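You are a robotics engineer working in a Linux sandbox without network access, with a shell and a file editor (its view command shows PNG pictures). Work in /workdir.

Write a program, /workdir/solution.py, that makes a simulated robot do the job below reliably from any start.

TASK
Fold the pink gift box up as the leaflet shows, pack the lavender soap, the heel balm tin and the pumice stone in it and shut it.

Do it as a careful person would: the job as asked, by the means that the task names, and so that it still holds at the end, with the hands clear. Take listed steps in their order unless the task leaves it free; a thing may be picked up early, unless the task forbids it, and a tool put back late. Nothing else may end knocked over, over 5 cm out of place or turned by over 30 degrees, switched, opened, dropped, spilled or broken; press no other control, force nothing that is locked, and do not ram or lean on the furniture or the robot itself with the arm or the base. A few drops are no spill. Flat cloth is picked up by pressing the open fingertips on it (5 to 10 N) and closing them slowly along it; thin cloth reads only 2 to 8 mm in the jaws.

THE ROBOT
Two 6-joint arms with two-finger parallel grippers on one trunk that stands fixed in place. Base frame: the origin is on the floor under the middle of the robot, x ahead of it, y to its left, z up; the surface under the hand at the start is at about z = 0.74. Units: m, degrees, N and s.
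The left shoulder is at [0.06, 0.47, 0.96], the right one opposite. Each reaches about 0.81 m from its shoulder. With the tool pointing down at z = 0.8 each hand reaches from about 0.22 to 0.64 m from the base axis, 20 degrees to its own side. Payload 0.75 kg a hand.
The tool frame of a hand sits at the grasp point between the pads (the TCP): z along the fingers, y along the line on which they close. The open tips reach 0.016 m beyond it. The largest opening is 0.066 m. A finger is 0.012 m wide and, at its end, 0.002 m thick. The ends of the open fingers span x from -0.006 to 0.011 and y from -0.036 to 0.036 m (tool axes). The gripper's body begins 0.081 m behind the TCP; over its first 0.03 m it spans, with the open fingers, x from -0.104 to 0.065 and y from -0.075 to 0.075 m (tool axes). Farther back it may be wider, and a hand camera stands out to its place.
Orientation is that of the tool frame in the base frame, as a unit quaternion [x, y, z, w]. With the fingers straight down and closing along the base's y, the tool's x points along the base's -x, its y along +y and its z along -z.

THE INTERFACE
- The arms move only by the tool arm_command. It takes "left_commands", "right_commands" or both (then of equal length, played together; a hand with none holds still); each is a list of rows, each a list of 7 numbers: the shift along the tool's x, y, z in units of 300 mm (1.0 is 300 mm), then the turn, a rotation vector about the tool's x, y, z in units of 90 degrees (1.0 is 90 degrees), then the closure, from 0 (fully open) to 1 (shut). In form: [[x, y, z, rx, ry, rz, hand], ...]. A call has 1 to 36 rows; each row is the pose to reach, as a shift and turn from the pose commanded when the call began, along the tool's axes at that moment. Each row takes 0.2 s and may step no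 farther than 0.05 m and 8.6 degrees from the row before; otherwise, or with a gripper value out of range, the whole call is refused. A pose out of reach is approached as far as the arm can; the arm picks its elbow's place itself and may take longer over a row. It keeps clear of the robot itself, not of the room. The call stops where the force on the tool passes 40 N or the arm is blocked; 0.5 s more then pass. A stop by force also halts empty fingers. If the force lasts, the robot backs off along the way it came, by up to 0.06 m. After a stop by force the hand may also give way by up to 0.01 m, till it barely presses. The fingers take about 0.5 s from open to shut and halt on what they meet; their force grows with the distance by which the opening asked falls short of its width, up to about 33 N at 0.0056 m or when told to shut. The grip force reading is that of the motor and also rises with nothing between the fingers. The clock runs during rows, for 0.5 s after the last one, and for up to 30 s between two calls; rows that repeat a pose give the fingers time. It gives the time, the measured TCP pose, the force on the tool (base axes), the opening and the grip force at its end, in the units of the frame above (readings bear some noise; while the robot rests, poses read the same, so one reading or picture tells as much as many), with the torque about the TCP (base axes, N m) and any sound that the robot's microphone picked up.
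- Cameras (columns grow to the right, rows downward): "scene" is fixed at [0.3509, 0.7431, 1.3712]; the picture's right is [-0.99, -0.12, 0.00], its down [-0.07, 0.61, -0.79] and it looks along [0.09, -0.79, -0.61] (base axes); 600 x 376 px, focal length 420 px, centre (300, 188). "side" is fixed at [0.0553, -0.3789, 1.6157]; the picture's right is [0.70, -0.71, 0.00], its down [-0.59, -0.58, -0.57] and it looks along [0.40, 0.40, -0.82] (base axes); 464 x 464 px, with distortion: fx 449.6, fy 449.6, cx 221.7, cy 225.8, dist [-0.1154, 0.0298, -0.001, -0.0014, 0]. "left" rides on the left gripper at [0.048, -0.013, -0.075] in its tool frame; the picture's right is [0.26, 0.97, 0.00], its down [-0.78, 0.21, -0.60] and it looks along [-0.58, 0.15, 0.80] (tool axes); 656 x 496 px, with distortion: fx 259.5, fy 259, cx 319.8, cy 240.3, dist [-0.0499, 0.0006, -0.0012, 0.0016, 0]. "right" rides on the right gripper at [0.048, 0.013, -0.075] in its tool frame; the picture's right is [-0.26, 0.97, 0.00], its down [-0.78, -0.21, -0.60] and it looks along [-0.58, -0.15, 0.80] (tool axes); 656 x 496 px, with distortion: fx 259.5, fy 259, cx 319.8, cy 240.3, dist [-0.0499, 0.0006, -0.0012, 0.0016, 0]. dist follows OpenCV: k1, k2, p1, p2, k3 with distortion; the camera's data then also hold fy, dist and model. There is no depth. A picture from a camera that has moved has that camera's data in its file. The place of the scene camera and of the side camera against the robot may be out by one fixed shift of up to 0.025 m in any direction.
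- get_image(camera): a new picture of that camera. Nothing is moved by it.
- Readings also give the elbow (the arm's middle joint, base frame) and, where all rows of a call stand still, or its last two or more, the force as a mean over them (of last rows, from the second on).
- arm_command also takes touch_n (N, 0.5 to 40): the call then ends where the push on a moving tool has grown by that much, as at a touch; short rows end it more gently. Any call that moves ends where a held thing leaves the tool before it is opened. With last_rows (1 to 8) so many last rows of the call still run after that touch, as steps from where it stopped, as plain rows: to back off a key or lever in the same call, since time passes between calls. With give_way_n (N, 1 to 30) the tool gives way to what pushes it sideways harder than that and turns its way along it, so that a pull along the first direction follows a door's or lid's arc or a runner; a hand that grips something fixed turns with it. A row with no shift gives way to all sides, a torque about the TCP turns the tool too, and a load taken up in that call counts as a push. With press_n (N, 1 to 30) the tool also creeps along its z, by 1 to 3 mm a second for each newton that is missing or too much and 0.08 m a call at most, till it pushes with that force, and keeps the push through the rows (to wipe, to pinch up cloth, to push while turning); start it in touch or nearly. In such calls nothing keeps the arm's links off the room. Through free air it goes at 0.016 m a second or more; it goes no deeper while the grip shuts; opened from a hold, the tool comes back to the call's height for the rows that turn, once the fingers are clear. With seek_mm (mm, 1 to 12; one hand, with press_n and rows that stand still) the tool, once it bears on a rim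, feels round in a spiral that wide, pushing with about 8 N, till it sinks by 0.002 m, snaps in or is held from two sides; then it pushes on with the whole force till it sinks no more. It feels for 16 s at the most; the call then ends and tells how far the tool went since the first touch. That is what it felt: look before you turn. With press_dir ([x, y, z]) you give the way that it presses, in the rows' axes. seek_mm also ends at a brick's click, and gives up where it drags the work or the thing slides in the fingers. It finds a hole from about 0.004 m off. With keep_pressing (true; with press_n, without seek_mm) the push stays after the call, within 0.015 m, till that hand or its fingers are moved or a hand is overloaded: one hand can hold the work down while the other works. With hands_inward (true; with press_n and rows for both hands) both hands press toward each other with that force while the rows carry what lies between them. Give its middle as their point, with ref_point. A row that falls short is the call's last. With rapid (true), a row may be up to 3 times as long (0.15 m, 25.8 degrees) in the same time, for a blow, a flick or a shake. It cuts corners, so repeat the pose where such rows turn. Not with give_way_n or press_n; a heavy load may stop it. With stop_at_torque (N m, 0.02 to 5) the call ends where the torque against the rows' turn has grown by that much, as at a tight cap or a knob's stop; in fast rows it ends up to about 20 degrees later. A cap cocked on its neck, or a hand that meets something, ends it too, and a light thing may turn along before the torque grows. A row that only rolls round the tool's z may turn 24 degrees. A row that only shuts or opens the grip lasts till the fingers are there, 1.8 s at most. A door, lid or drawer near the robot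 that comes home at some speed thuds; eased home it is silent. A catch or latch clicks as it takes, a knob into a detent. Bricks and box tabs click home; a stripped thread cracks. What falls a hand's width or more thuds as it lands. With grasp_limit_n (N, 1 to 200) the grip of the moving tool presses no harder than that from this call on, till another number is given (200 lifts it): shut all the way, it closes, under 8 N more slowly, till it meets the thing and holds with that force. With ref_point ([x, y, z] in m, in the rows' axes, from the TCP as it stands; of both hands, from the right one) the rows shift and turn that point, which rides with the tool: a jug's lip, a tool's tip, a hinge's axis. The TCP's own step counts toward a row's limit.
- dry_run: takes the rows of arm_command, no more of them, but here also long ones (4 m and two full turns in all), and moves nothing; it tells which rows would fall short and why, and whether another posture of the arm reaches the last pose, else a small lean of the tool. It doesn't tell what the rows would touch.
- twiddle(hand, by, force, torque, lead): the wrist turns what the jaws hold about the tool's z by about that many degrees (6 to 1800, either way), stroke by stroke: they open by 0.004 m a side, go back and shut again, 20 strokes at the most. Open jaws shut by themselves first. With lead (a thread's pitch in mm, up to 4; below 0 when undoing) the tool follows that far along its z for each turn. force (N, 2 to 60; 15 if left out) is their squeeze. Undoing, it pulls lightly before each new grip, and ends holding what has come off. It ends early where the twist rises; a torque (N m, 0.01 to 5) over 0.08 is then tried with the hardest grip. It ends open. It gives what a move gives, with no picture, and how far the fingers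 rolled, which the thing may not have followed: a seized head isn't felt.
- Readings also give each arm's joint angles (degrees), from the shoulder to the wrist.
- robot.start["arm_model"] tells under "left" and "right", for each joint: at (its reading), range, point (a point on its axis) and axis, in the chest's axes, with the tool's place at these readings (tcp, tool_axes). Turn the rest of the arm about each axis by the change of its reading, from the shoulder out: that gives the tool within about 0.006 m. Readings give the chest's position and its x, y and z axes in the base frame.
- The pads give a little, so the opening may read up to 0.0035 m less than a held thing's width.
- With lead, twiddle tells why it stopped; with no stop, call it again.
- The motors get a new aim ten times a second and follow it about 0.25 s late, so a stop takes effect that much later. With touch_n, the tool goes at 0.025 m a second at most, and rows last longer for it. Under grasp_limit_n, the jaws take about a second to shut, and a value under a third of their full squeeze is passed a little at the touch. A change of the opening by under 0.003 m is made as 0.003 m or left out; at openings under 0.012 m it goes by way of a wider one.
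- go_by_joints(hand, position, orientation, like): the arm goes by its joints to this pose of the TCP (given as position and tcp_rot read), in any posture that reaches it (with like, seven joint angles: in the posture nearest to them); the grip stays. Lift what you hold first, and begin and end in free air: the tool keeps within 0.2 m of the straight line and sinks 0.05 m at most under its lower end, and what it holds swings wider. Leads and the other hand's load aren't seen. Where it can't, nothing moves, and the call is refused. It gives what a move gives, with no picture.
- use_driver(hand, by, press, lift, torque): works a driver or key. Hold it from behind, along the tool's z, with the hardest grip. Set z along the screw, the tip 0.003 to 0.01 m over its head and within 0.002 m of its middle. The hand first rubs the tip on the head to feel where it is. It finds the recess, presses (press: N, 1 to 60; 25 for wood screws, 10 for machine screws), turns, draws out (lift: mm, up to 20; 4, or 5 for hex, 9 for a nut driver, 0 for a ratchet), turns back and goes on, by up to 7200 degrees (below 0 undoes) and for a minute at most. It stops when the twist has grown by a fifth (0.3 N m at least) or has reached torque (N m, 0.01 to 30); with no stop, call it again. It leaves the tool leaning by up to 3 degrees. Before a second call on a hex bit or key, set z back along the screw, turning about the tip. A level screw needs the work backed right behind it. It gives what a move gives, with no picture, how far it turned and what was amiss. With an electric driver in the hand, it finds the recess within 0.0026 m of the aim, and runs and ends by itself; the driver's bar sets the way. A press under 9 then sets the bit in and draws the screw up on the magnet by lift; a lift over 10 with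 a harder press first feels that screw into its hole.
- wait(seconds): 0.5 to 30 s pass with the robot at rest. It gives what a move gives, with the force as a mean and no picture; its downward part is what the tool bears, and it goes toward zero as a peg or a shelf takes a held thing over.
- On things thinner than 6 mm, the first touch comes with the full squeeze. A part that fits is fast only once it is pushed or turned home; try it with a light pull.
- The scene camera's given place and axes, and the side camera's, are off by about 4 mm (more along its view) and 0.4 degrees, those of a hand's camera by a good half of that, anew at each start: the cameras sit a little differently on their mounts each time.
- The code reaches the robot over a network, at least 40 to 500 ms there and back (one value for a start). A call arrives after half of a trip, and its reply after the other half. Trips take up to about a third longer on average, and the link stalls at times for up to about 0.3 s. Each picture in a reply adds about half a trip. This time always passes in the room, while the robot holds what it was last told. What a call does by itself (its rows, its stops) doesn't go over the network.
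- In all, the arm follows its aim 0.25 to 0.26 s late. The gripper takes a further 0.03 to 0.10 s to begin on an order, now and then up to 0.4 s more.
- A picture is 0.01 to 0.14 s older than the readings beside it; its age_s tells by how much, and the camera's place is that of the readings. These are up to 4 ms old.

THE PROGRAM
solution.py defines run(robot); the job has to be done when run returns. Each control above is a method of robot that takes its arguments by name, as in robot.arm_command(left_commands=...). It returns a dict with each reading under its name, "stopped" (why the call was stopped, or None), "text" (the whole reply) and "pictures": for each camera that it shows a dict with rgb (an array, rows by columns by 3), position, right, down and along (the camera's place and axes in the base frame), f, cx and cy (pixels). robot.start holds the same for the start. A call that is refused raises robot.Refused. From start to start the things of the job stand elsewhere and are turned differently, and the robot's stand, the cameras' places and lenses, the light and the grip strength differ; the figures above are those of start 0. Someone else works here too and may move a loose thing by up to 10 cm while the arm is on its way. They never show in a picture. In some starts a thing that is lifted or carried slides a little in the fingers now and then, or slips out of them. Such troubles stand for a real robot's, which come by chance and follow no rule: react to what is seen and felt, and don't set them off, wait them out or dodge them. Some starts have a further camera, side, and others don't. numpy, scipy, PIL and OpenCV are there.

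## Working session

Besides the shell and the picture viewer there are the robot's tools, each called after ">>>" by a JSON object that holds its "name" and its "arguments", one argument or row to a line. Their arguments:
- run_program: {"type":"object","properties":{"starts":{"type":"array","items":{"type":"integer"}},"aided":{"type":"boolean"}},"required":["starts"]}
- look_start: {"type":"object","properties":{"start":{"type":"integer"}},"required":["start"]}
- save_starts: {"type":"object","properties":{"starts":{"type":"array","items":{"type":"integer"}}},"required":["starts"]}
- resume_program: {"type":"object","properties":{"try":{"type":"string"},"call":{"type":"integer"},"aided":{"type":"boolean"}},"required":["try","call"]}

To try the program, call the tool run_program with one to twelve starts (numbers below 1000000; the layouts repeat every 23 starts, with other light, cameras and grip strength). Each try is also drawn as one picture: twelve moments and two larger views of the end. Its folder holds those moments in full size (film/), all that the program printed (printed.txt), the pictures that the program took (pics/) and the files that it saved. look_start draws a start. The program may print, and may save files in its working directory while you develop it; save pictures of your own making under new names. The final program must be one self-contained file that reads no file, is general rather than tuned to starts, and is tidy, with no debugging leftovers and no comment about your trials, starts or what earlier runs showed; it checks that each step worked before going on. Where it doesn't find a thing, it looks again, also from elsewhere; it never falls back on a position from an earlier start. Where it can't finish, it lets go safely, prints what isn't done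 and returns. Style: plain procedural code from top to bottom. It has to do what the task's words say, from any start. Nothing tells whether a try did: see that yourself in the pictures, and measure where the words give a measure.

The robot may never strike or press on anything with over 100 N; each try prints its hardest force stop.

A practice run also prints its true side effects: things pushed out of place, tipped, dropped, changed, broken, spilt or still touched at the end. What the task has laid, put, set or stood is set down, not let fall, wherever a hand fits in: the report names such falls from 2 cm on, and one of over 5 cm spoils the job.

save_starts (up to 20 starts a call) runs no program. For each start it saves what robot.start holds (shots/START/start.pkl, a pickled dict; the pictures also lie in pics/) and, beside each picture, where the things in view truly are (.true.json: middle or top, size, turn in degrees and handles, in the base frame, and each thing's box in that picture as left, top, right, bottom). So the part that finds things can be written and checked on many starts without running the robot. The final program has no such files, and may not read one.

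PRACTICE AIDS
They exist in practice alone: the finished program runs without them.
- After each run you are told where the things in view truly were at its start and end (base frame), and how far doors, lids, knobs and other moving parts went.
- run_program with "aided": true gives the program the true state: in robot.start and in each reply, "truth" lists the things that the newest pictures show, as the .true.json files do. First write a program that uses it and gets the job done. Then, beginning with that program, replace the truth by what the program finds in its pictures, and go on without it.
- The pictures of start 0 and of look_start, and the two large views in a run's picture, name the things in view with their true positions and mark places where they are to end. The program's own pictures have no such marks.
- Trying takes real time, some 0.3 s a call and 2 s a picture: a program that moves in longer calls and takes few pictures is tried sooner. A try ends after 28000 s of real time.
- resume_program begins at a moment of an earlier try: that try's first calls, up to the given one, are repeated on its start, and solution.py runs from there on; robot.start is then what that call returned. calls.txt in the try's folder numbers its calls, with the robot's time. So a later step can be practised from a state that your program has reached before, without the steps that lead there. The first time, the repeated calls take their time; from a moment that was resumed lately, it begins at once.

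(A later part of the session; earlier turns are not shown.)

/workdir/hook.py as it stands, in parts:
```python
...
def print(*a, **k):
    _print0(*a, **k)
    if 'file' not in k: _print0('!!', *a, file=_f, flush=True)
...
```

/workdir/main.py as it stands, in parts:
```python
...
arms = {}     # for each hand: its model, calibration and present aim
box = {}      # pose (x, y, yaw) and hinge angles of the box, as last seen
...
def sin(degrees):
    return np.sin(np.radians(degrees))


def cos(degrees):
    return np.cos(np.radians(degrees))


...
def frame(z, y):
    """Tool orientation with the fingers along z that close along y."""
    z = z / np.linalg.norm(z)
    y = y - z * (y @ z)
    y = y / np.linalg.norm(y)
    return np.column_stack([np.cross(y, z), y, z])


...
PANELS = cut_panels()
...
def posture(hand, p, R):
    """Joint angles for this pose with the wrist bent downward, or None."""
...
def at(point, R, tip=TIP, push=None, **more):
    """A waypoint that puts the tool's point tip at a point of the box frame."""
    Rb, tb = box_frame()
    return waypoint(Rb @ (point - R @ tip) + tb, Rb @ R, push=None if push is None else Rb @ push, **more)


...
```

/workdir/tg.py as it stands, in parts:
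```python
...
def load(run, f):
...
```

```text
truly, at the start (base frame, m): pink gift box middle [0.394, 0.012, 0.741], turned 8.0 degrees; lavender soap middle [0.531, -0.369, 0.752], turned -59.0 degrees; pink gift box inside top [0.394, 0.014, 0.743], turned 8.0 degrees; heel balm tin middle [0.338, -0.222, 0.752], turned -80.0 degrees; pumice stone middle [0.458, -0.264, 0.751], turned -67.0 degrees; pink gift box inner wall middle [0.415, -0.141, 0.741], turned to 0.0 degrees (shut 90.0, open 0.0); pink gift box left side middle [0.28, -0.003, 0.741], turned to 0.0 degrees (shut 90.0, open 0.0); pink gift box wall top middle [0.411, -0.115, 0.741], turned to -0.0 degrees (shut 90.0, open 0.0); pink gift box left back ear middle [0.267, 0.096, 0.741], turned to 0.0 degrees (shut 90.0, open 0.0); pink gift box left front ear middle [0.293, -0.104, 0.741], turned to -0.0 degrees (shut 90.0, open 0.0); pink gift box back wall middle [0.381, 0.112, 0.741], turned to -0.0 degrees (shut 90.0, open 0.0); pink gift box front wall middle [0.408, -0.088, 0.741], turned to -0.0 degrees (shut 90.0, open 0.0); pink gift box left lid wing middle [0.264, 0.196, 0.741], turned to 0.0 degrees (shut 90.0, open 0.0); pink gift box lid middle [0.369, 0.207, 0.741], turned to 0.0 degrees (shut 90.0, open 0.0); pink gift box right front ear middle [0.522, -0.074, 0.741], turned to -0.0 degrees (shut 90.0, open 0.0); pink gift box right side middle [0.509, 0.027, 0.741], turned to 0.0 degrees (shut 90.0, open 0.0)
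truly, at the end (base frame, m): pink gift box middle [0.376, -0.031, 0.741], turned 1.0 degrees; lavender soap middle [0.377, -0.001, 0.755], turned 1.0 degrees; pink gift box inside top [0.376, -0.029, 0.743], turned 1.0 degrees; heel balm tin middle [0.328, -0.054, 0.755], turned -79.0 degrees; pumice stone middle [0.419, -0.055, 0.754], turned -3.0 degrees; pink gift box wall top middle [0.377, -0.105, 0.79], turned to 86.8 degrees (shut 90.0, open 0.0); pink gift box front wall middle [0.377, -0.108, 0.766], turned to 89.4 degrees (shut 90.0, open 0.0); pink gift box lid flap middle [0.377, -0.096, 0.77], turned to 87.2 degrees (shut 90.0, open 0.0); pink gift box inner wall middle [0.377, -0.101, 0.766], turned to 92.4 degrees (shut 90.0, open 0.0); pink gift box right front ear middle [0.44, -0.104, 0.766], turned to 89.6 degrees (shut 90.0, open 0.0); pink gift box left front ear middle [0.315, -0.105, 0.766], turned to 89.6 degrees (shut 90.0, open 0.0); pink gift box lid middle [0.376, -0.024, 0.79], turned to 92.4 degrees (shut 90.0, open 0.0); pink gift box right lid wing middle [0.461, -0.026, 0.772], turned to 98.1 degrees (shut 90.0, open 0.0); pink gift box right side middle [0.468, -0.03, 0.766], turned to 89.8 degrees (shut 90.0, open 0.0); pink gift box left lid wing middle [0.29, -0.028, 0.771], turned to 91.3 degrees (shut 90.0, open 0.0); pink gift box back wall middle [0.376, 0.047, 0.766], turned to 87.4 degrees (shut 90.0, open 0.0)
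truly, parts that move: pink gift box inner wall turns from 90 (shut) to 0 (open) degrees: 0 at the start, 0 to 108.7 on the way, 92.4 at the end; pink gift box left side turns from 90 (shut) to 0 (open) degrees: 0 at the start, 0 to 146.7 on the way, 89.7 at the end; pink gift box wall top turns from 90 (shut) to 0 (open) degrees: -0 at the start, -0 to 97.6 on the way, 86.8 at the end; pink gift box left back ear turns from 90 (shut) to 0 (open) degrees: 0 at the start, -27.9 to 148 on the way, 90 at the end; pink gift box left front ear turns from 90 (shut) to 0 (open) degrees: -0 at the start, -27.9 to 147.5 on the way, 89.6 at the end; pink gift box back wall turns from 90 (shut) to 0 (open) degrees: -0 at the start, -0 to 90.5 on the way, 87.4 at the end; pink gift box front wall turns from 90 (shut) to 0 (open) degrees: -0 at the start, -0 to 90.6 on the way, 89.4 at the end; pink gift box left lid wing turns from 90 (shut) to 0 (open) degrees: 0 at the start, 0 to 155.1 on the way, 91.3 at the end
The box is folded, packed and shut.

start 61: the program ran to its end; ended at 959 s after 479 calls; force stops 0; side effects: none; picture: runs/051_start61/film.png
truly, at the start (base frame, m): pink gift box middle [0.4, -0.044, 0.741], turned -11.0 degrees; lavender soap middle [0.518, -0.23, 0.752], turned -58.0 degrees; pink gift box inside top [0.4, -0.043, 0.743], turned -11.0 degrees; heel balm tin middle [0.436, -0.279, 0.752], turned -95.0 degrees; pumice stone middle [0.356, -0.284, 0.751], turned -80.0 degrees; pink gift box left side middle [0.286, -0.023, 0.741], turned to 0.0 degrees (shut 90.0, open 0.0); pink gift box left back ear middle [0.305, 0.075, 0.741], turned to 0.0 degrees (shut 90.0, open 0.0); pink gift box left front ear middle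 [0.268, -0.124, 0.741], turned to -0.0 degrees (shut 90.0, open 0.0); pink gift box back wall middle [0.419, 0.055, 0.741], turned to -0.0 degrees (shut 90.0, open 0.0); pink gift box front wall middle [0.382, -0.143, 0.741], turned to -0.0 degrees (shut 90.0, open 0.0); pink gift box wall top middle [0.377, -0.17, 0.741], turned to -0.0 degrees (shut 90.0, open 0.0); pink gift box left lid wing middle [0.333, 0.171, 0.741], turned to 0.0 degrees (shut 90.0, open 0.0); pink gift box inner wall middle [0.372, -0.197, 0.741], turned to 0.0 degrees (shut 90.0, open 0.0); pink gift box lid middle [0.436, 0.149, 0.741], turned to 0.0 degrees (shut 90.0, open 0.0); pink gift box right front ear middle [0.495, -0.166, 0.741], turned to -0.0 degrees (shut 90.0, open 0.0); pink gift box right side middle [0.514, -0.065, 0.741], turned to 0.0 degrees (shut 90.0, open 0.0)
truly, at the end (base frame, m): pink gift box middle [0.376, -0.029, 0.741], turned 0.0 degrees; lavender soap middle [0.375, 0.003, 0.755], turned 1.0 degrees; pink gift box inside top [0.376, -0.028, 0.743], turned 0.0 degrees; heel balm tin middle [0.332, -0.052, 0.755], turned -98.0 degrees; pumice stone middle [0.419, -0.052, 0.754], turned 1.0 degrees; pink gift box wall top middle [0.377, -0.103, 0.79], turned to 87.2 degrees (shut 90.0, open 0.0); pink gift box front wall middle [0.377, -0.106, 0.766], turned to 89.4 degrees (shut 90.0, open 0.0); pink gift box lid flap middle [0.377, -0.095, 0.769], turned to 86.9 degrees (shut 90.0, open 0.0); pink gift box inner wall middle [0.377, -0.099, 0.766], turned to 91.9 degrees (shut 90.0, open 0.0); pink gift box right front ear middle [0.439, -0.102, 0.766], turned to 89.6 degrees (shut 90.0, open 0.0); pink gift box left front ear middle [0.314, -0.103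, 0.766], turned to 89.6 degrees (shut 90.0, open 0.0); pink gift box lid middle [0.376, -0.022, 0.789], turned to 92.7 degrees (shut 90.0, open 0.0); pink gift box right lid wing middle [0.46, -0.025, 0.771], turned to 98.4 degrees (shut 90.0, open 0.0); pink gift box right side middle [0.468, -0.029, 0.766], turned to 89.6 degrees (shut 90.0, open 0.0); pink gift box back wall middle [0.375, 0.048, 0.766], turned to 87.4 degrees (shut 90.0, open 0.0); pink gift box left lid wing middle [0.29, -0.026, 0.771], turned to 92.8 degrees (shut 90.0, open 0.0)
truly, parts that move: pink gift box left side turns from 90 (shut) to 0 (open) degrees: 0 at the start, 0 to 147.7 on the way, 89.6 at the end; pink gift box left back ear turns from 90 (shut) to 0 (open) degrees: 0 at the start, -32.2 to 148.2 on the way, 90 at the end; pink gift box left front ear turns from 90 (shut) to 0 (open) degrees: -0 at the start, -32.2 to 147.6 on the way, 89.6 at the end; pink gift box back wall turns from 90 (shut) to 0 (open) degrees: -0 at the start, -1.5 to 90.5 on the way, 87.4 at the end; pink gift box front wall turns from 90 (shut) to 0 (open) degrees: -0 at the start, -0 to 90.6 on the way, 89.4 at the end; pink gift box wall top turns from 90 (shut) to 0 (open) degrees: -0 at the start, -0 to 97.6 on the way, 87.2 at the end; pink gift box left lid wing turns from 90 (shut) to 0 (open) degrees: 0 at the start, 0 to 157.4 on the way, 92.8 at the end; pink gift box inner wall turns from 90 (shut) to 0 (open) degrees: 0 at the start, 0 to 107.8 on the way, 91.9 at the end
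The box is folded, packed and shut.

start 47: the program ran to its end; ended at 1057 s after 527 calls; force stops 0; side effects: none; picture: runs/051_start47/film.png
truly, at the start (base frame, m): pink gift box middle [0.392, 0.056, 0.741], turned -21.0 degrees; lavender soap middle [0.556, -0.244, 0.752], turned -85.0 degrees; pink gift box inside top [0.393, 0.058, 0.743], turned -21.0 degrees; heel balm tin middle [0.44, -0.279, 0.752], turned -56.0 degrees; pumice stone middle [0.351, -0.256, 0.751], turned -71.0 degrees; pink gift box inner wall middle [0.337, -0.089, 0.741], turned to 0.0 degrees (shut 90.0, open 0.0); pink gift box left side middle [0.284, 0.097, 0.741], turned to 0.0 degrees (shut 90.0, open 0.0); pink gift box right front ear middle [0.464, -0.081, 0.741], turned to -0.0 degrees (shut 90.0, open 0.0); pink gift box left front ear middle [0.248, 0.001, 0.741], turned to -0.0 degrees (shut 90.0, open 0.0); pink gift box wall top middle [0.347, -0.064, 0.741], turned to -0.0 degrees (shut 90.0, open 0.0); pink gift box front wall middle [0.356, -0.038, 0.741], turned to -0.0 degrees (shut 90.0, open 0.0); pink gift box left back ear middle [0.32, 0.191, 0.741], turned to 0.0 degrees (shut 90.0, open 0.0); pink gift box back wall middle [0.428, 0.15, 0.741], turned to -0.0 degrees (shut 90.0, open 0.0); pink gift box right side middle [0.501, 0.015, 0.741], turned to 0.0 degrees (shut 90.0, open 0.0); pink gift box left lid wing middle [0.365, 0.28, 0.741], turned to 0.0 degrees (shut 90.0, open 0.0); pink gift box lid middle [0.462, 0.239, 0.741], turned to 0.0 degrees (shut 90.0, open 0.0)
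truly, at the end (base frame, m): pink gift box middle [0.369, -0.03, 0.741], turned 1.0 degrees; lavender soap middle [0.367, 0.001, 0.755], turned -2.0 degrees; pink gift box inside top [0.369, -0.028, 0.743], turned 1.0 degrees; heel balm tin middle [0.322, -0.052, 0.755], turned -56.0 degrees; pumice stone middle [0.411, -0.054, 0.754], turned 1.0 degrees; pink gift box wall top middle [0.369, -0.104, 0.79], turned to 87.0 degrees (shut 90.0, open 0.0); pink gift box front wall middle [0.369, -0.107, 0.766], turned to 89.4 degrees (shut 90.0, open 0.0); pink gift box lid flap middle [0.369, -0.095, 0.769], turned to 86.9 degrees (shut 90.0, open 0.0); pink gift box inner wall middle [0.369, -0.1, 0.766], turned to 92.2 degrees (shut 90.0, open 0.0); pink gift box right front ear middle [0.432, -0.103, 0.766], turned to 89.6 degrees (shut 90.0, open 0.0); pink gift box left front ear middle [0.307, -0.104, 0.766], turned to 89.6 degrees (shut 90.0, open 0.0); pink gift box lid middle [0.369, -0.023, 0.789], turned to 92.7 degrees (shut 90.0, open 0.0); pink gift box right lid wing middle [0.453, -0.025, 0.771], turned to 97.2 degrees (shut 90.0, open 0.0); pink gift box left lid wing middle [0.283, -0.027, 0.771], turned to 93.2 degrees (shut 90.0, open 0.0); pink gift box right side middle [0.46, -0.029, 0.766], turned to 89.7 degrees (shut 90.0, open 0.0); pink gift box back wall middle [0.368, 0.048, 0.766], turned to 87.4 degrees (shut 90.0, open 0.0)
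truly, parts that move: pink gift box inner wall turns from 90 (shut) to 0 (open) degrees: 0 at the start, 0 to 108.4 on the way, 92.2 at the end; pink gift box left side turns from 90 (shut) to 0 (open) degrees: 0 at the start, 0 to 146.9 on the way, 89.6 at the end; pink gift box right front ear turns from 90 (shut) to 0 (open) degrees: -0 at the start, -23.1 to 146.2 on the way, 89.6 at the end; pink gift box left front ear turns from 90 (shut) to 0 (open) degrees: -0 at the start, -28.6 to 148.2 on the way, 89.6 at the end; pink gift box wall top turns from 90 (shut) to 0 (open) degrees: -0 at the start, -0 to 98.3 on the way, 87 at the end; pink gift box front wall turns from 90 (shut) to 0 (open) degrees: -0 at the start, -0 to 90.6 on the way, 89.4 at the end; pink gift box left back ear turns from 90 (shut) to 0 (open) degrees: 0 at the start, -28.6 to 147.8 on the way, 90 at the end; pink gift box back wall turns from 90 (shut) to 0 (open) degrees: -0 at the start, -2.3 to 90.5 on the way, 87.4 at the end
The box is folded, packed and shut.

start 48: the program ran to its end; ended at 1117 s after 526 calls; force stops 0; side effects: none; picture: runs/051_start48/film.png
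truly, at the start (base frame, m): pink gift box middle [0.39, -0.015, 0.741], turned 21.0 degrees; lavender soap middle [0.524, -0.271, 0.752], turned -115.0 degrees; pink gift box inside top [0.389, -0.014, 0.743], turned 21.0 degrees; heel balm tin middle [0.438, -0.27, 0.752], turned -107.0 degrees; pumice stone middle [0.342, -0.262, 0.751], turned -119.0 degrees; pink gift box left side middle [0.281, -0.056, 0.741], turned to 0.0 degrees (shut 90.0, open 0.0); pink gift box left back ear middle [0.246, 0.038, 0.741], turned to 0.0 degrees (shut 90.0, open 0.0); pink gift box back wall middle [0.354, 0.079, 0.741], turned to -0.0 degrees (shut 90.0, open 0.0); pink gift box left lid wing middle [0.221, 0.134, 0.741], turned to 0.0 degrees (shut 90.0, open 0.0); pink gift box left front ear middle [0.318, -0.152, 0.741], turned to -0.0 degrees (shut 90.0, open 0.0); pink gift box lid middle [0.32, 0.168, 0.741], turned to -0.0 degrees (shut 90.0, open 0.0); pink gift box front wall middle [0.425, -0.11, 0.741], turned to -0.0 degrees (shut 90.0, open 0.0); pink gift box wall top middle [0.435, -0.135, 0.741], turned to -0.0 degrees (shut 90.0, open 0.0); pink gift box right side middle [0.498, 0.025, 0.741], turned to 0.0 degrees (shut 90.0, open 0.0); pink gift box right back ear middle [0.462, 0.119, 0.741], turned to 0.0 degrees (shut 90.0, open 0.0); pink gift box inner wall middle [0.444, -0.16, 0.741], turned to -0.0 degrees (shut 90.0, open 0.0)
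truly, at the end (base frame, m): pink gift box middle [0.382, -0.025, 0.741], turned 1.0 degrees; lavender soap middle [0.379, 0.007, 0.755], turned 2.0 degrees; pink gift box inside top [0.382, -0.023, 0.743], turned 1.0 degrees; heel balm tin middle [0.336, -0.048, 0.755], turned -106.0 degrees; pumice stone middle [0.427, -0.047, 0.754], turned -2.0 degrees; pink gift box wall top middle [0.384, -0.098, 0.79], turned to 85.4 degrees (shut 90.0, open 0.0); pink gift box front wall middle [0.384, -0.102, 0.766], turned to 89.4 degrees (shut 90.0, open 0.0); pink gift box inner wall middle [0.384, -0.095, 0.766], turned to 93.7 degrees (shut 90.0, open 0.0); pink gift box lid flap middle [0.384, -0.09, 0.763], turned to 85.1 degrees (shut 90.0, open 0.0); pink gift box right front ear middle [0.446, -0.097, 0.766], turned to 89.6 degrees (shut 90.0, open 0.0); pink gift box left front ear middle [0.321, -0.1, 0.766], turned to 89.6 degrees (shut 90.0, open 0.0); pink gift box lid middle [0.382, -0.018, 0.786], turned to 94.7 degrees (shut 90.0, open 0.0); pink gift box back wall middle [0.38, 0.052, 0.766], turned to 87.9 degrees (shut 90.0, open 0.0); pink gift box right lid wing middle [0.467, -0.018, 0.768], turned to 97.5 degrees (shut 90.0, open 0.0); pink gift box right side middle [0.474, -0.023, 0.766], turned to 89.6 degrees (shut 90.0, open 0.0); pink gift box left lid wing middle [0.296, -0.022, 0.768], turned to 93.0 degrees (shut 90.0, open 0.0)
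truly, parts that move: pink gift box left side turns from 90 (shut) to 0 (open) degrees: 0 at the start, 0 to 146.7 on the way, 89.7 at the end; pink gift box left back ear turns from 90 (shut) to 0 (open) degrees: 0 at the start, -27.9 to 147.4 on the way, 90 at the end; pink gift box back wall turns from 90 (shut) to 0 (open) degrees: -0 at the start, -1.5 to 90.5 on the way, 87.9 at the end; pink gift box left lid wing turns from 90 (shut) to 0 (open) degrees: 0 at the start, 0 to 158 on the way, 93 at the end; pink gift box left front ear turns from 90 (shut) to 0 (open) degrees: -0 at the start, -27.9 to 148.2 on the way, 89.6 at the end; pink gift box lid turns from 90 (shut) to 0 (open) degrees: -0 at the start, -1.6 to 94.7 on the way, 94.7 at the end; pink gift box front wall turns from 90 (shut) to 0 (open) degrees: -0 at the start, -0.1 to 90.7 on the way, 89.4 at the end; pink gift box wall top turns from 90 (shut) to 0 (open) degrees: -0 at the start, -0 to 97.6 on the way, 85.4 at the end
The box is folded, packed and shut.

start 51: the program ran to its end; ended at 1108 s after 531 calls; force stops 0; side effects: none; picture: runs/051_start51/film.png
truly, at the start (base frame, m): pink gift box middle [0.349, 0.043, 0.741], turned -1.0 degrees; lavender soap middle [0.567, -0.251, 0.752], turned -123.0 degrees; pink gift box inside top [0.349, 0.045, 0.743], turned -1.0 degrees; heel balm tin middle [0.433, -0.281, 0.752], turned -121.0 degrees; pumice stone middle [0.312, -0.223, 0.751], turned -64.0 degrees; pink gift box left side middle [0.233, 0.046, 0.741], turned to -0.0 degrees (shut 90.0, open 0.0); pink gift box inner wall middle [0.346, -0.112, 0.741], turned to 0.0 degrees (shut 90.0, open 0.0); pink gift box left back ear middle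 [0.236, 0.146, 0.741], turned to 0.0 degrees (shut 90.0, open 0.0); pink gift box back wall middle [0.351, 0.144, 0.741], turned to -0.0 degrees (shut 90.0, open 0.0); pink gift box left front ear middle [0.231, -0.057, 0.741], turned to -0.0 degrees (shut 90.0, open 0.0); pink gift box front wall middle [0.347, -0.057, 0.741], turned to -0.0 degrees (shut 90.0, open 0.0); pink gift box wall top middle [0.346, -0.085, 0.741], turned to -0.0 degrees (shut 90.0, open 0.0); pink gift box right side middle [0.465, 0.041, 0.741], turned to 0.0 degrees (shut 90.0, open 0.0); pink gift box right front ear middle [0.462, -0.061, 0.741], turned to -0.0 degrees (shut 90.0, open 0.0); pink gift box right back ear middle [0.466, 0.141, 0.741], turned to 0.0 degrees (shut 90.0, open 0.0); pink gift box left lid wing middle [0.248, 0.245, 0.741], turned to 0.0 degrees (shut 90.0, open 0.0)
truly, at the end (base frame, m): pink gift box middle [0.383, -0.034, 0.741], turned 0.0 degrees; lavender soap middle [0.384, -0.005, 0.755], turned -180.0 degrees; pink gift box inside top [0.383, -0.032, 0.743], turned 0.0 degrees; pumice stone middle [0.426, -0.057, 0.754], turned -3.0 degrees; pink gift box wall top middle [0.383, -0.107, 0.789], turned to 92.7 degrees (shut 90.0, open 0.0); pink gift box front wall middle [0.383, -0.111, 0.766], turned to 89.4 degrees (shut 90.0, open 0.0); pink gift box inner wall middle [0.383, -0.104, 0.766], turned to 86.4 degrees (shut 90.0, open 0.0); pink gift box lid flap middle [0.383, -0.099, 0.766], turned to 85.4 degrees (shut 90.0, open 0.0); pink gift box right front ear middle [0.446, -0.107, 0.766], turned to 89.6 degrees (shut 90.0, open 0.0); pink gift box left front ear middle [0.321, -0.108, 0.766], turned to 89.6 degrees (shut 90.0, open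 0.0); pink gift box lid middle [0.383, -0.027, 0.787], turned to 94.2 degrees (shut 90.0, open 0.0); pink gift box right lid wing middle [0.468, -0.029, 0.769], turned to 96.5 degrees (shut 90.0, open 0.0); pink gift box right side middle [0.475, -0.034, 0.766], turned to 89.6 degrees (shut 90.0, open 0.0); pink gift box left lid wing middle [0.296, -0.03, 0.769], turned to 90.8 degrees (shut 90.0, open 0.0); pink gift box left side middle [0.291, -0.034, 0.766], turned to 89.6 degrees (shut 90.0, open 0.0); pink gift box back wall middle [0.383, 0.044, 0.766], turned to 87.5 degrees (shut 90.0, open 0.0)
truly, parts that move: pink gift box left side turns from 90 (shut) to 0 (open) degrees: -0 at the start, -0 to 148.6 on the way, 89.6 at the end; pink gift box inner wall turns from 90 (shut) to 0 (open) degrees: 0 at the start, 0 to 108.7 on the way, 86.4 at the end; pink gift box left back ear turns from 90 (shut) to 0 (open) degrees: 0 at the start, -36.1 to 148.1 on the way, 90 at the end; pink gift box back wall turns from 90 (shut) to 0 (open) degrees: -0 at the start, -0 to 90.5 on the way, 87.5 at the end; pink gift box left front ear turns from 90 (shut) to 0 (open) degrees: -0 at the start, -36.1 to 147.8 on the way, 89.6 at the end; pink gift box front wall turns from 90 (shut) to 0 (open) degrees: -0 at the start, -0 to 90.6 on the way, 89.4 at the end; pink gift box wall top turns from 90 (shut) to 0 (open) degrees: -0 at the start, -0 to 97.8 on the way, 92.7 at the end; pink gift box right side turns from 90 (shut) to 0 (open) degrees: 0 at the start, 0 to 141.9 on the way, 89.6 at the end
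packing the lavender soap: stopped in row 6 (right hand): the held thing left the tool; the commanded pose is now the measured one
The box is folded, packed and shut.

start 59: the program ran to its end; ended at 906 s after 507 calls; force stops 0; side effects: none; picture: runs/051_start59/film.png
truly, at the start (base frame, m): pink gift box middle [0.475, -0.033, 0.741], turned 7.0 degrees; lavender soap middle [0.549, -0.254, 0.752], turned -112.0 degrees; pink gift box inside top [0.475, -0.032, 0.743], turned 7.0 degrees; heel balm tin middle [0.441, -0.303, 0.752], turned -92.0 degrees; pumice stone middle [0.304, -0.288, 0.751], turned -97.0 degrees; pink gift box left side middle [0.36, -0.047, 0.741], turned to 0.0 degrees (shut 90.0, open 0.0); pink gift box left back ear middle [0.349, 0.053, 0.741], turned to 0.0 degrees (shut 90.0, open 0.0); pink gift box back wall middle [0.464, 0.067, 0.741], turned to -0.0 degrees (shut 90.0, open 0.0); pink gift box left front ear middle [0.372, -0.148, 0.741], turned to -0.0 degrees (shut 90.0, open 0.0); pink gift box left lid wing middle [0.347, 0.152, 0.741], turned to 0.0 degrees (shut 90.0, open 0.0); pink gift box front wall middle [0.487, -0.133, 0.741], turned to -0.0 degrees (shut 90.0, open 0.0); pink gift box lid middle [0.452, 0.162, 0.741], turned to 0.0 degrees (shut 90.0, open 0.0); pink gift box wall top middle [0.49, -0.161, 0.741], turned to -0.0 degrees (shut 90.0, open 0.0); pink gift box inner wall middle [0.493, -0.187, 0.741], turned to 0.0 degrees (shut 90.0, open 0.0); pink gift box right side middle [0.59, -0.02, 0.741], turned to 0.0 degrees (shut 90.0, open 0.0); pink gift box right back ear middle [0.578, 0.08, 0.741], turned to 0.0 degrees (shut 90.0, open 0.0)
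truly, at the end (base frame, m): pink gift box middle [0.378, -0.029, 0.741], turned 1.0 degrees; lavender soap middle [0.377, 0.002, 0.755], turned 2.0 degrees; pink gift box inside top [0.378, -0.027, 0.743], turned 1.0 degrees; heel balm tin middle [0.331, -0.053, 0.755], turned -92.0 degrees; pumice stone middle [0.422, -0.052, 0.754], turned 0.0 degrees; pink gift box wall top middle [0.379, -0.102, 0.79], turned to 86.2 degrees (shut 90.0, open 0.0); pink gift box front wall middle [0.379, -0.106, 0.766], turned to 89.4 degrees (shut 90.0, open 0.0); pink gift box inner wall middle [0.379, -0.098, 0.766], turned to 92.9 degrees (shut 90.0, open 0.0); pink gift box lid flap middle [0.379, -0.094, 0.768], turned to 86.5 degrees (shut 90.0, open 0.0); pink gift box right front ear middle [0.441, -0.101, 0.766], turned to 89.6 degrees (shut 90.0, open 0.0); pink gift box left front ear middle [0.316, -0.103, 0.766], turned to 89.6 degrees (shut 90.0, open 0.0); pink gift box lid middle [0.378, -0.022, 0.789], turned to 93.2 degrees (shut 90.0, open 0.0); pink gift box right lid wing middle [0.462, -0.023, 0.771], turned to 97.0 degrees (shut 90.0, open 0.0); pink gift box back wall middle [0.376, 0.049, 0.766], turned to 87.4 degrees (shut 90.0, open 0.0); pink gift box left lid wing middle [0.291, -0.026, 0.77], turned to 90.6 degrees (shut 90.0, open 0.0); pink gift box right side middle [0.469, -0.027, 0.766], turned to 89.6 degrees (shut 90.0, open 0.0)
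truly, parts that move: pink gift box left side turns from 90 (shut) to 0 (open) degrees: 0 at the start, 0 to 144.9 on the way, 89.7 at the end; pink gift box left back ear turns from 90 (shut) to 0 (open) degrees: 0 at the start, -24.2 to 148 on the way, 90 at the end; pink gift box back wall turns from 90 (shut) to 0 (open) degrees: -0 at the start, -1.6 to 90.5 on the way, 87.4 at the end; pink gift box left front ear turns from 90 (shut) to 0 (open) degrees: -0 at the start, -24.3 to 147.8 on the way, 89.6 at the end; pink gift box left lid wing turns from 90 (shut) to 0 (open) degrees: 0 at the start, 0 to 154.1 on the way, 90.6 at the end; pink gift box front wall turns from 90 (shut) to 0 (open) degrees: -0 at the start, -0 to 91.1 on the way, 89.4 at the end; pink gift box lid turns from 90 (shut) to 0 (open) degrees: 0 at the start, -1 to 93.2 on the way, 93.2 at the end; pink gift box wall top turns from 90 (shut) to 0 (open) degrees: -0 at the start, -0 to 98.3 on the way, 86.2 at the end
The box is folded, packed and shut.

start 43: the program ran to its end; ended at 1199 s after 534 calls; force stops 0; side effects: none; picture: runs/051_start43/film.png
truly, at the start (base frame, m): pink gift box middle [0.411, 0.039, 0.741], turned 36.0 degrees; lavender soap middle [0.55, -0.282, 0.752], turned -72.0 degrees; pink gift box inside top [0.41, 0.04, 0.743], turned 36.0 degrees; heel balm tin middle [0.464, -0.224, 0.752], turned -123.0 degrees; pumice stone middle [0.335, -0.326, 0.751], turned -126.0 degrees; pink gift box back wall middle [0.352, 0.12, 0.741], turned to -0.0 degrees (shut 90.0, open 0.0); pink gift box left side middle [0.318, -0.03, 0.741], turned to 0.0 degrees (shut 90.0, open 0.0); pink gift box left back ear middle [0.259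, 0.051, 0.741], turned to 0.0 degrees (shut 90.0, open 0.0); pink gift box front wall middle [0.471, -0.042, 0.741], turned to -0.0 degrees (shut 90.0, open 0.0); pink gift box left front ear middle [0.379, -0.112, 0.741], turned to -0.0 degrees (shut 90.0, open 0.0); pink gift box lid middle [0.295, 0.197, 0.741], turned to -0.0 degrees (shut 90.0, open 0.0); pink gift box right side middle [0.505, 0.107, 0.741], turned to 0.0 degrees (shut 90.0, open 0.0); pink gift box right back ear middle [0.445, 0.188, 0.741], turned to 0.0 degrees (shut 90.0, open 0.0); pink gift box left lid wing middle [0.209, 0.137, 0.741], turned to 0.0 degrees (shut 90.0, open 0.0); pink gift box wall top middle [0.487, -0.064, 0.741], turned to -0.0 degrees (shut 90.0, open 0.0); pink gift box inner wall middle [0.503, -0.086, 0.741], turned to -0.0 degrees (shut 90.0, open 0.0)
truly, at the end (base frame, m): pink gift box middle [0.388, -0.028, 0.741], turned 1.0 degrees; lavender soap middle [0.385, 0.001, 0.755], turned 1.0 degrees; pink gift box inside top [0.388, -0.026, 0.743], turned 1.0 degrees; heel balm tin middle [0.341, -0.051, 0.755], turned -121.0 degrees; pumice stone middle [0.43, -0.05, 0.754], turned -179.0 degrees; pink gift box wall top middle [0.39, -0.101, 0.79], turned to 84.8 degrees (shut 90.0, open 0.0); pink gift box front wall middle [0.39, -0.105, 0.766], turned to 89.4 degrees (shut 90.0, open 0.0); pink gift box inner wall middle [0.39, -0.097, 0.767], turned to 94.4 degrees (shut 90.0, open 0.0); pink gift box lid flap middle [0.39, -0.093, 0.767], turned to 86.2 degrees (shut 90.0, open 0.0); pink gift box right front ear middle [0.452, -0.1, 0.766], turned to 89.6 degrees (shut 90.0, open 0.0); pink gift box left front ear middle [0.327, -0.102, 0.766],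 turned to 89.6 degrees (shut 90.0, open 0.0); pink gift box lid middle [0.388, -0.021, 0.788], turned to 93.5 degrees (shut 90.0, open 0.0); pink gift box back wall middle [0.387, 0.05, 0.766], turned to 87.4 degrees (shut 90.0, open 0.0); pink gift box right lid wing middle [0.473, -0.022, 0.77], turned to 98.2 degrees (shut 90.0, open 0.0); pink gift box left lid wing middle [0.302, -0.025, 0.77], turned to 93.2 degrees (shut 90.0, open 0.0); pink gift box right side middle [0.48, -0.026, 0.766], turned to 89.7 degrees (shut 90.0, open 0.0)
truly, parts that move: pink gift box back wall turns from 90 (shut) to 0 (open) degrees: -0 at the start, -2.3 to 90.5 on the way, 87.4 at the end; pink gift box left side turns from 90 (shut) to 0 (open) degrees: 0 at the start, 0 to 146.5 on the way, 89.7 at the end; pink gift box left back ear turns from 90 (shut) to 0 (open) degrees: 0 at the start, -27.9 to 148.2 on the way, 90 at the end; pink gift box front wall turns from 90 (shut) to 0 (open) degrees: -0 at the start, -0 to 90.7 on the way, 89.4 at the end; pink gift box left front ear turns from 90 (shut) to 0 (open) degrees: -0 at the start, -27.9 to 147.8 on the way, 89.6 at the end; pink gift box lid turns from 90 (shut) to 0 (open) degrees: -0 at the start, -1.2 to 93.5 on the way, 93.5 at the end; pink gift box right side turns from 90 (shut) to 0 (open) degrees: 0 at the start, 0 to 144.9 on the way, 89.7 at the end; pink gift box right back ear turns from 90 (shut) to 0 (open) degrees: 0 at the start, -24.3 to 145.8 on the way, 90 at the end
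packing the heel balm tin: the fingers missed the heel balm tin
The box is folded, packed and shut.
```

```bash
cd /workdir; ./L 051_start44 190 | sed -n '/^calib/p; /^S5 /,$p' | cut -c1-190 | head -50; ./L 051 170 | grep -E "^===|!!|STOP|FAILED" | grep -v "lock_front stopped" | cut -c1-130
```

```text
calib [0.6 0.6 0.6 0.2 0.6 0.4 0.3 0.2 0.2 0.5 0.2 0.3] err [5.3 -3.2 -1.2] [1.3 0.5 0 -3 -2.6 1.4][3.3 -1.2 -4.2] [-0.5 0.2 -0.7 -0.1 1.5 -5][1 1.9 -2.5]
S5 call 196 t=283 real=451 starting the crease of the near side
 18 pin [409.2 40.3 2.2] err [5.2 -1.7 -0.8] 217/0.98 
 19 rock [408.7 38.9 2] err [4.7 -3.1 -1] 227/0.97 
 20 survey [406.3 12 0.3] err [5.3 -1 -0.7] 314/0.86 ns=16(20)
S6 call 214 t=321 real=518 folding the near side
 21 pin [405.6 13.4 0.4] err [4.6 0.4 -0.6] 187/0.77 
 22 overfold [406.2 9 0.5] err [5.2 -4 -0.5] 165/0.91 
 held ns=155
 23 survey [406.3 11.2 0.1] err [4.3 -2.8 -0.9] 349/0.96 ns=92(91)
S7 call 232 t=357 real=575 folding the back ears in
 24 pin [405.9 12.1 0.2] err [3.9 -1.9 -0.8] 214/0.89 
 25 fold_ears [406.8 12.3 0.4] err [4.8 -1.7 -0.6] 302/0.99 
 held fbe=148 nbe=-31
!! folding the back ears in: the left hand cannot reach [293 120 866]
 26 survey [406.8 12 0] err [3.8 -3 0] 350/0.96 nbe=-31(-31) fbe=94(86)
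 27 pin [406.7 13.6 0.1] err [3.7 -1.4 0.1] 215/0.90 fbe=94(86)
 28 fold_ears [407 12.8 0.2] err [4 -2.2 -0.8] 300/0.99 fbe=94(86)
!! folding the back ears in: the left hand cannot reach [294 121 866]
 29 survey [406.8 12.3 0.1] err [3.8 -2.7 -0.9] 348/0.96 nbe=-31(-31) fbe=96(86)
 30 pin [406.5 13.7 0.2] err [3.5 -1.3 -0.8] 217/0.90 fbe=96(86)
 31 fold_ears [407 12.7 0.2] err [4 -2.3 -0.8] 300/1.00 fbe=96(86)
!! folding the back ears in: the left hand cannot reach [294 121 866]
 32 survey [407.1 12.6 0.2] err [4.1 -2.4 -0.8] 350/0.97 nbe=-31(-31) fbe=97(86)
 33 pin [406.9 13.9 0.3] err [3.9 -1.1 -0.7] 215/0.88 fbe=97(86)
 34 fold_ears [407.3 13.3 0.3] err [4.3 -1.7 -0.7] 300/1.00 fbe=97(86)
!! folding the back ears in: the left hand cannot reach [294 121 866]
 35 survey [407.1 12.7 0.3] err [4.1 -2.3 -0.7] 348/0.96 nbe=-31(-31) fbe=97(86)
 36 pin [407 14 0.4] err [4 -1 -0.6] 219/0.89 fbe=97(86)
 37 fold_ears [407.5 13.5 0.5] err [4.5 -2.5 -0.5] 298/0.99 fbe=97(86)
!! folding the back ears in: the left hand cannot reach [294 121 866]
 38 survey [407.2 13 0.5] err [4.2 -3 -0.5] 352/0.97 nbe=-31(-31) fbe=98(86)
!! Stopped at: folding the back ears in. Not done: folding the ears, folding the front wall, folding the lid, packing the gifts, shutting the box
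END t=477 real=762 fw=-0 wt=0 iw=-0 bw=1 lid=-1 flap=0 ns=91 nfe=-31 nbe=-31 nw=1 fs=85 ffe=-7 fbe=86 fw=1 heel [-106.2 500.8 12] pumi [210.9 -230.7 11] lave [252.5 91.9 12]
=== 051_start42
!! The box is folded, packed and shut.
=== 051_start43
!! packing the heel balm tin: the fingers missed the heel balm tin
!! The box is folded, packed and shut.
=== 051_start44
!! folding the back ears in: the left hand cannot reach [293 120 866]
!! folding the back ears in: the left hand cannot reach [294 121 866]
!! folding the back ears in: the left hand cannot reach [294 121 866]
!! folding the back ears in: the left hand cannot reach [294 121 866]
!! folding the back ears in: the left hand cannot reach [294 121 866]
!! Stopped at: folding the back ears in. Not done: folding the ears, folding the front wall, folding the lid, packing the gifts, s
=== 051_start45
!! The box is folded, packed and shut.
=== 051_start47
!! The box is folded, packed and shut.
=== 051_start48
!! The box is folded, packed and shut.
=== 051_start49
!! The box is folded, packed and shut.
=== 051_start50
!! The box is folded, packed and shut.
=== 051_start51
 STOP 471 pack/carry stopped in row 6 (right hand): the held thing left the tool
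!! packing the lavender soap: stopped in row 6 (right hand): the held thing left the tool
!! The box is folded, packed and shut.
=== 051_start53
!! The box is folded, packed and shut.
=== 051_start59
!! The box is folded, packed and shut.
=== 051_start61
!! The box is folded, packed and shut.
```

```bash
cd /workdir && ./S 051_start44 6 'overfold|settle' 150 | head -20; python3 - <<'E'
import pickle,numpy as np
exec(open('main.py').read())
np.set_printoptions(precision=0,suppress=True,linewidth=150)
s=pickle.load(open('runs/051_start44/s7.pkl','rb')); arms.update(s['arms']); box.update(s['box'])
print(np.degrees(arms['left']['limits']).T, np.degrees(arms['left']['offset']))
for hand,end,pose in (('left','back',(402,10,0)),('right','front',(382,0,0))):
  box['pose']=np.array(pose,float)
  for side in ('far','near'):
    name=f'{side} {end} ear'; sx, sy = np.sign(PANELS[name][1][:2])
    for a in (-45,-30,-20,-10,0,90,148):
        d = np.array([-sx * sin(a), sy * cos(a), 0])
        w=at(np.array([sx * 91.5, sy * 73.3, 110 if a<10 else 33]) + 36 * d, frame(-Z, np.cross(-Z, sx * d)))
        q=posture(hand,w['p'],w['R']); print(name,a,None if q is None else np.degrees(q))
E
```

```text
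S6 call 214 t=321 real=518 folding the near side
 21 pin [405.6 13.4 0.4] [4.6 0.4 -0.6] 187/0.77 
.218 pin l [35.3 9.5 13.6] [-1.7 -1.5 -0.7] [-0.4 -0.8 2.6] w=0.0/24 ns=20 [401 13 1]
.219 pin l [35.8 9 4.7] [-1.3 -1.8 0.3] [0.9 -1.5 17.4] w=0.0/23 ns=20 [401 13 1]
 22 [406.2 9 0.5] [5.2 -4 -0.5] 165/0.91 
.222 swing r [-113.9 -14.4 105.1] [0.7 1.4 0.9] [1 2.6 3.5] w=65.6/0 ns=20 [401 13 1]
.223 r [-114.8 -14.5 10] [-0.2 1.3 0.9] [0.2 1 2.1] w=65.6/0 ns=20 [401 13 1]
.224 r [-55.3 -15.4 28] [-5.7 0.5 3.4] [-10.7 -12.9 14.7] w=22.8/2 ns=141 [402 13 1]
.225 r [-53.2 -14.6 25.1] [-6 1.2 5] [-13.4 -15.6 18.3] w=23.2/3 ns=146 [402 13 1]
 held ns=155
.227 r [-75.7 -15.7 96.2] [0.1 0.2 -1.7] [-0.9 -1.5 -4.6] w=66.0/0 ns=91 [403 13 1]
.228 lift l [37.4 15.6 114] [0.7 0.4 -0.4] [1.2 -0.3 -3.9] w=0.0/24 ns=91 [402 14 1]
 23 survey [406.3 11.2 0.1] [4.3 -2.8 -0.9] 349/0.96 ns=92(91)
[[-175. -104.    2. -175. -105. -175.]
 [ 175.   70.  178.  175.  126.  175.]] [ 1.  0.  0. -3. -3.  1.]
far back ear -45 [ 39.  57.  35.  -0.  88. -96.]
far back ear -30 [ 39.  53.  41.  -0.  85. -81.]
far back ear -20 [ 39.  52.  45.  -0.  84. -71.]
far back ear -10 [ 39.  50.  48.  -0.  82. -61.]
far back ear 0 [ 39.  49.  50.  -0.  81. -51.]
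far back ear 90 [44. 53. 56.  0. 70. 44.]
far back ear 148 [ 45.  62.  40.   0.  78. 103.]
near back ear -45 [  58.   21.  100.   -0.   59. -167.]
near back ear -30 None
near back ear -20 [ 56.  21. 100.   0.  59. 166.]
near back ear -10 [ 55.  21.  99.   0.  59. 155.]
near back ear 0 [ 54.  22.  98.   0.  60. 144.]
near back ear 90 [53. 39. 85.  0. 56. 53.]
near back ear 148 [57. 42. 79. -0. 59. -1.]
far front ear -45 [ 41.  53.  42.  -0.  85. -94.]
far front ear -30 [ 41.  50.  47.  -0.  82. -79.]
far front ear -20 [ 41.  49.  50.  -0.  81. -69.]
far front ear -10 [ 41.  48.  53.  -0.  80. -59.]
far front ear 0 [ 42.  46.  55.  -0.  79. -48.]
far front ear 90 [46. 52. 60.  0. 69. 46.]
far front ear 148 [ 47.  60.  44.   0.  76. 105.]
near front ear -45 [  61.   21.  100.   -0.   59. -164.]
near front ear -30 None
near front ear -20 [ 59.  20. 100.   0.  59. 169.]
near front ear -10 [ 58.  21. 100.   0.  59. 158.]
near front ear 0 [ 57.  21.  99.   0.  60. 147.]
near front ear 90 [56. 38. 86.  0. 56. 55.]
near front ear 148 [60. 42. 80. -0. 59.  2.]
```

```bash
cd /workdir && python3 - <<'E'
import pickle
for s in (21,3,26,6,10):
    d=pickle.load(open(f'shots/{s}/start.pkl','rb')); print(s,d['chest position'],d['chest axes'])
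E
grep -h "^calib" runs/05[01]*/log.txt | sed 's/  */ /g' | cut -c1-220; ls -d runs/05[01]*|tr '\n' ' '; for d in runs/051*; do echo $d $(grep -h "held [nf]s=" $d/log.txt) $(grep -h "held [nf]w=\|held flap" $d/log.txt); done
```

```text
21 [0.0, -0.0, 0.9602] [[1.0, 0.0, 0.0], [0.0, 1.0, 0.0], [0.0, 0.0, 1.0]]
3 [-0.0001, -0.0001, 0.9601] [[1.0, 0.0, 0.0], [0.0, 1.0, 0.0], [0.0, 0.0, 1.0]]
26 [-0.0002, 0.0001, 0.96] [[1.0, 0.0, 0.0], [0.0, 1.0, 0.0], [0.0, 0.0, 1.0]]
6 [-0.0, 0.0001, 0.9599] [[1.0, 0.0, 0.0], [0.0, 1.0, 0.0], [0.0, 0.0, 1.0]]
10 [0.0, 0.0001, 0.9602] [[1.0, 0.0, 0.0], [0.0, 1.0, 0.0], [0.0, 0.0, 1.0]]
calib [0.3 0.3 0.2 0.3 0.3 0.2 0.3 0.3 0.2 0.4 0.3 0.4] err [ 1.1 -5.1 -0.2] [ 0.4 0. 0. 0.7 -2.2 -2.1][-0.2 -2. -3.3] [ 0.2 0.2 -0.1 -2.5 0.7 2.6][-0.1 -1.9 -0.9]
calib [0.4 0.7 0.5 0.5 0.5 0.3 0.2 0.3 0.3 0.2 0.3 0.4] err [-0.4 -4. -0.3] [ 2. 0.2 0.2 -3.8 -2.6 -0.4][ 0.5 0.5 -1.1] [-0.6 0.2 -0.3 0.3 1.8 -0.7][ 1.3 -0.6 2. ]
calib [0.7 0.5 0.6 0.4 0.7 0.4 0.3 0.3 0.2 0.5 0.3 0.2] err [ 4.7 -3.4 -1.2] [ 1.5 0.5 -0. -3.1 -2.5 1.5][ 0.9 -1.4 -1.1] [-0.5 0.2 -0.6 -0.2 1.5 -4.5][ 1.3 -1.2 -0.5]
calib [0.1 0.4 0.4 0.3 0.3 0.4 0.2 0.6 0.5 0.4 0.2 0.4] err [ 1.2 -0.8 -0.6] [ 0.6 0.4 -0.4 -0.3 -0.5 -0.7][-5. 1.4 3. ] [-0.9 -0.1 0.5 1.6 0.3 0.6][-1.5 0.3 3. ]
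calib [0.4 0.3 0.4 0.6 0.3 0.3 0.3 0.5 0.3 0.4 0.2 0.6] err [-3.2 -0.1 -0.2] [0.1 0. 0. 0.1 0.4 2.4][-2.7 -2.3 0.2] [ 0.6 0.2 -0. -1.3 0.1 2.2][ 2.6 -0.6 1.8]
calib [0.5 0.3 0.2 0.5 0.4 0.6 0.4 0.8 0.4 0.5 0.7 1.5] err [-7.1 1.4 0.2] [-1. -0.2 0.2 2.8 2.2 -0. ][-5.3 -1. 2.7] [-1.9 -0.5 1.3 4.9 0.6 -2.5][-0.9 0.4 1.6]
calib [0.6 0.6 0.6 0.2 0.6 0.4 0.3 0.2 0.2 0.5 0.2 0.3] err [ 5.3 -3.2 -1.2] [ 1.3 0.5 0. -3. -2.6 1.4][ 3.3 -1.2 -4.2] [-0.5 0.2 -0.7 -0.1 1.5 -5. ][ 1. 1.9 -2.5]
calib [0.2 0.6 0.3 0.4 0.5 0.4 0.3 0.2 0.3 0.3 0.4 0.3] err [-0.5 1.2 -0.2] [ 1. -0.1 -0.1 -2.2 -0.2 1.6][-2.3 1.1 0.3] [-0. 0.1 -0.3 0.6 -0. -4.2][ 2.6 -2.4 -3.6]
calib [0.4 0.3 0.3 0.2 0.3 0.3 0.3 0.3 0.2 0.3 0.4 0.3] err [8.7 0.7 0.3] [ 0. 0.4 -0.7 0.1 -1.8 3.3][-0.7 1.7 -1.7] [ 1.1 0.1 -0.3 -2. -3.4 -0.5][-1.4 0.5 1. ]
calib [0.3 0.5 0.3 0.6 0.5 0.4 0.2 0.2 0.3 0.4 0.2 0.2] err [-3.6 -0. -0.1] [-0.7 -0.3 -0.1 2.4 1.6 -2.2][-2.6 -1.1 3. ] [ 0.7 -0. 0.2 -1.4 -0.1 -4.1][-1.5 0.3 0.5]
calib [0.1 0.5 0.4 0.2 0.3 0.4 0.3 0.5 0.5 0.7 0.2 0.3] err [ 0.7 -1.4 -0.5] [ 0.6 0.3 -0.5 -0.4 -0.3 -0.6][-4. 0. -0.3] [-0.9 0. 0.3 1.5 0.5 0.8][ 3.3 -0.7 -2.2]
calib [0.3 0.4 0.3 0.3 0.2 0.3 0.3 0.3 0.2 0.5 0.5 0.3] err [-6.1 0. 0.8] [-0.6 -0.1 -0. 1.4 2.6 0.8][ 1.8 -0.6 -0.1] [ 1.4 -0.1 0.2 -2.6 0.3 2.6][ 1.9 -0.9 -3.3]
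calib [0.1 0.1 0.2 0.3 0.3 0.3 0.3 0.2 0.3 0.4 0.2 0.3] err [-5.5 2.3 -0.2] [ 0.7 0.1 0.2 -2. 1.2 1.4][0.1 1.3 2.3] [-0.9 -0.4 0.2 3.4 1.3 -2.9][-0.9 0. 3.8]
calib [0.4 0.5 0.3 0.4 0.4 0.3 0.2 0.3 0.3 0.2 0.3 0.3] err [ 1.7 1.2 -0.5] [ 1.2 0.3 -0.2 -3.5 -0.7 -3.7][-2.1 0. 2.3] [ 0.3 0.1 -0.4 -0.3 -0.5 2.6][1.2 0.4 0.4]
calib [0.4 0.3 0.3 0.3 0.4 0.2 0.2 0.3 0.2 0.2 0.4 0.5] err [ 0.9 0.2 -0.4] [ 0.8 -0.2 0.4 -1.8 -1.5 0.3][-1.6 2.7 0.6] [-0.6 0. 0.3 1.4 -0.7 0.9][ 1.9 0.1 -1.5]
calib [0.3 0.3 0.4 0.2 0.3 0.4 0.2 0.1 0.2 0.3 0.4 0.2] err [ 0.2 -1.3 0.3] [ 0.2 -0.1 -0. 0.5 -0.6 1.8][-1.6 0.6 1.4] [-0.4 -0.1 0. 0.9 0.3 -1.7][ 0.2 -1.7 0.9]
runs/050_start17 runs/050_start18 runs/050_start21 runs/050_start3 runs/051_start42 runs/051_start43 runs/051_start44 runs/051_start45 runs/051_start47 runs/051_start48 runs/051_start49 runs/051_start50 runs/051_start51 runs/051_start53 runs/051_start59 runs/051_start61 runs/051_start42 held fs=145 held ns=147 held fw=91 wt=32 iw=13 held nw=156 held fw=165 held flap=119
runs/051_start43 held fs=145 held ns=146 held fw=91 wt=32 iw=13 held nw=158 held fw=167 held flap=119
runs/051_start44 held fs=144 held ns=155
runs/051_start45 held fs=144 held ns=147 held fw=91 wt=34 iw=13 held nw=155 held fw=167 held flap=110
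runs/051_start47 held fs=144 held ns=147 held fw=91 wt=34 iw=13 held nw=158 held fw=166 held flap=120
runs/051_start48 held fs=142 held ns=147 held fw=91 wt=34 iw=13 held nw=158 held fw=166 held flap=112
runs/051_start49 held fs=145 held ns=146 held fw=91 wt=34 iw=14 held nw=159 held fw=164 held flap=117
runs/051_start50 held fs=142 held ns=147 held fw=91 wt=34 iw=13 held nw=157 held nw=159 held fw=164 held flap=120
runs/051_start51 held fs=142 held ns=149 held fw=91 wt=34 iw=13 held nw=154 held fw=164 held flap=116
runs/051_start53 held fs=146 held ns=147 held fw=91 wt=34 iw=14 held nw=155 held fw=168 held flap=121
runs/051_start59 held fs=143 held ns=145 held fw=91 wt=33 iw=13 held nw=154 held fw=166 held flap=120
runs/051_start61 held fs=146 held ns=148 held fw=91 wt=33 iw=13 held nw=157 held fw=168 held flap=123
```

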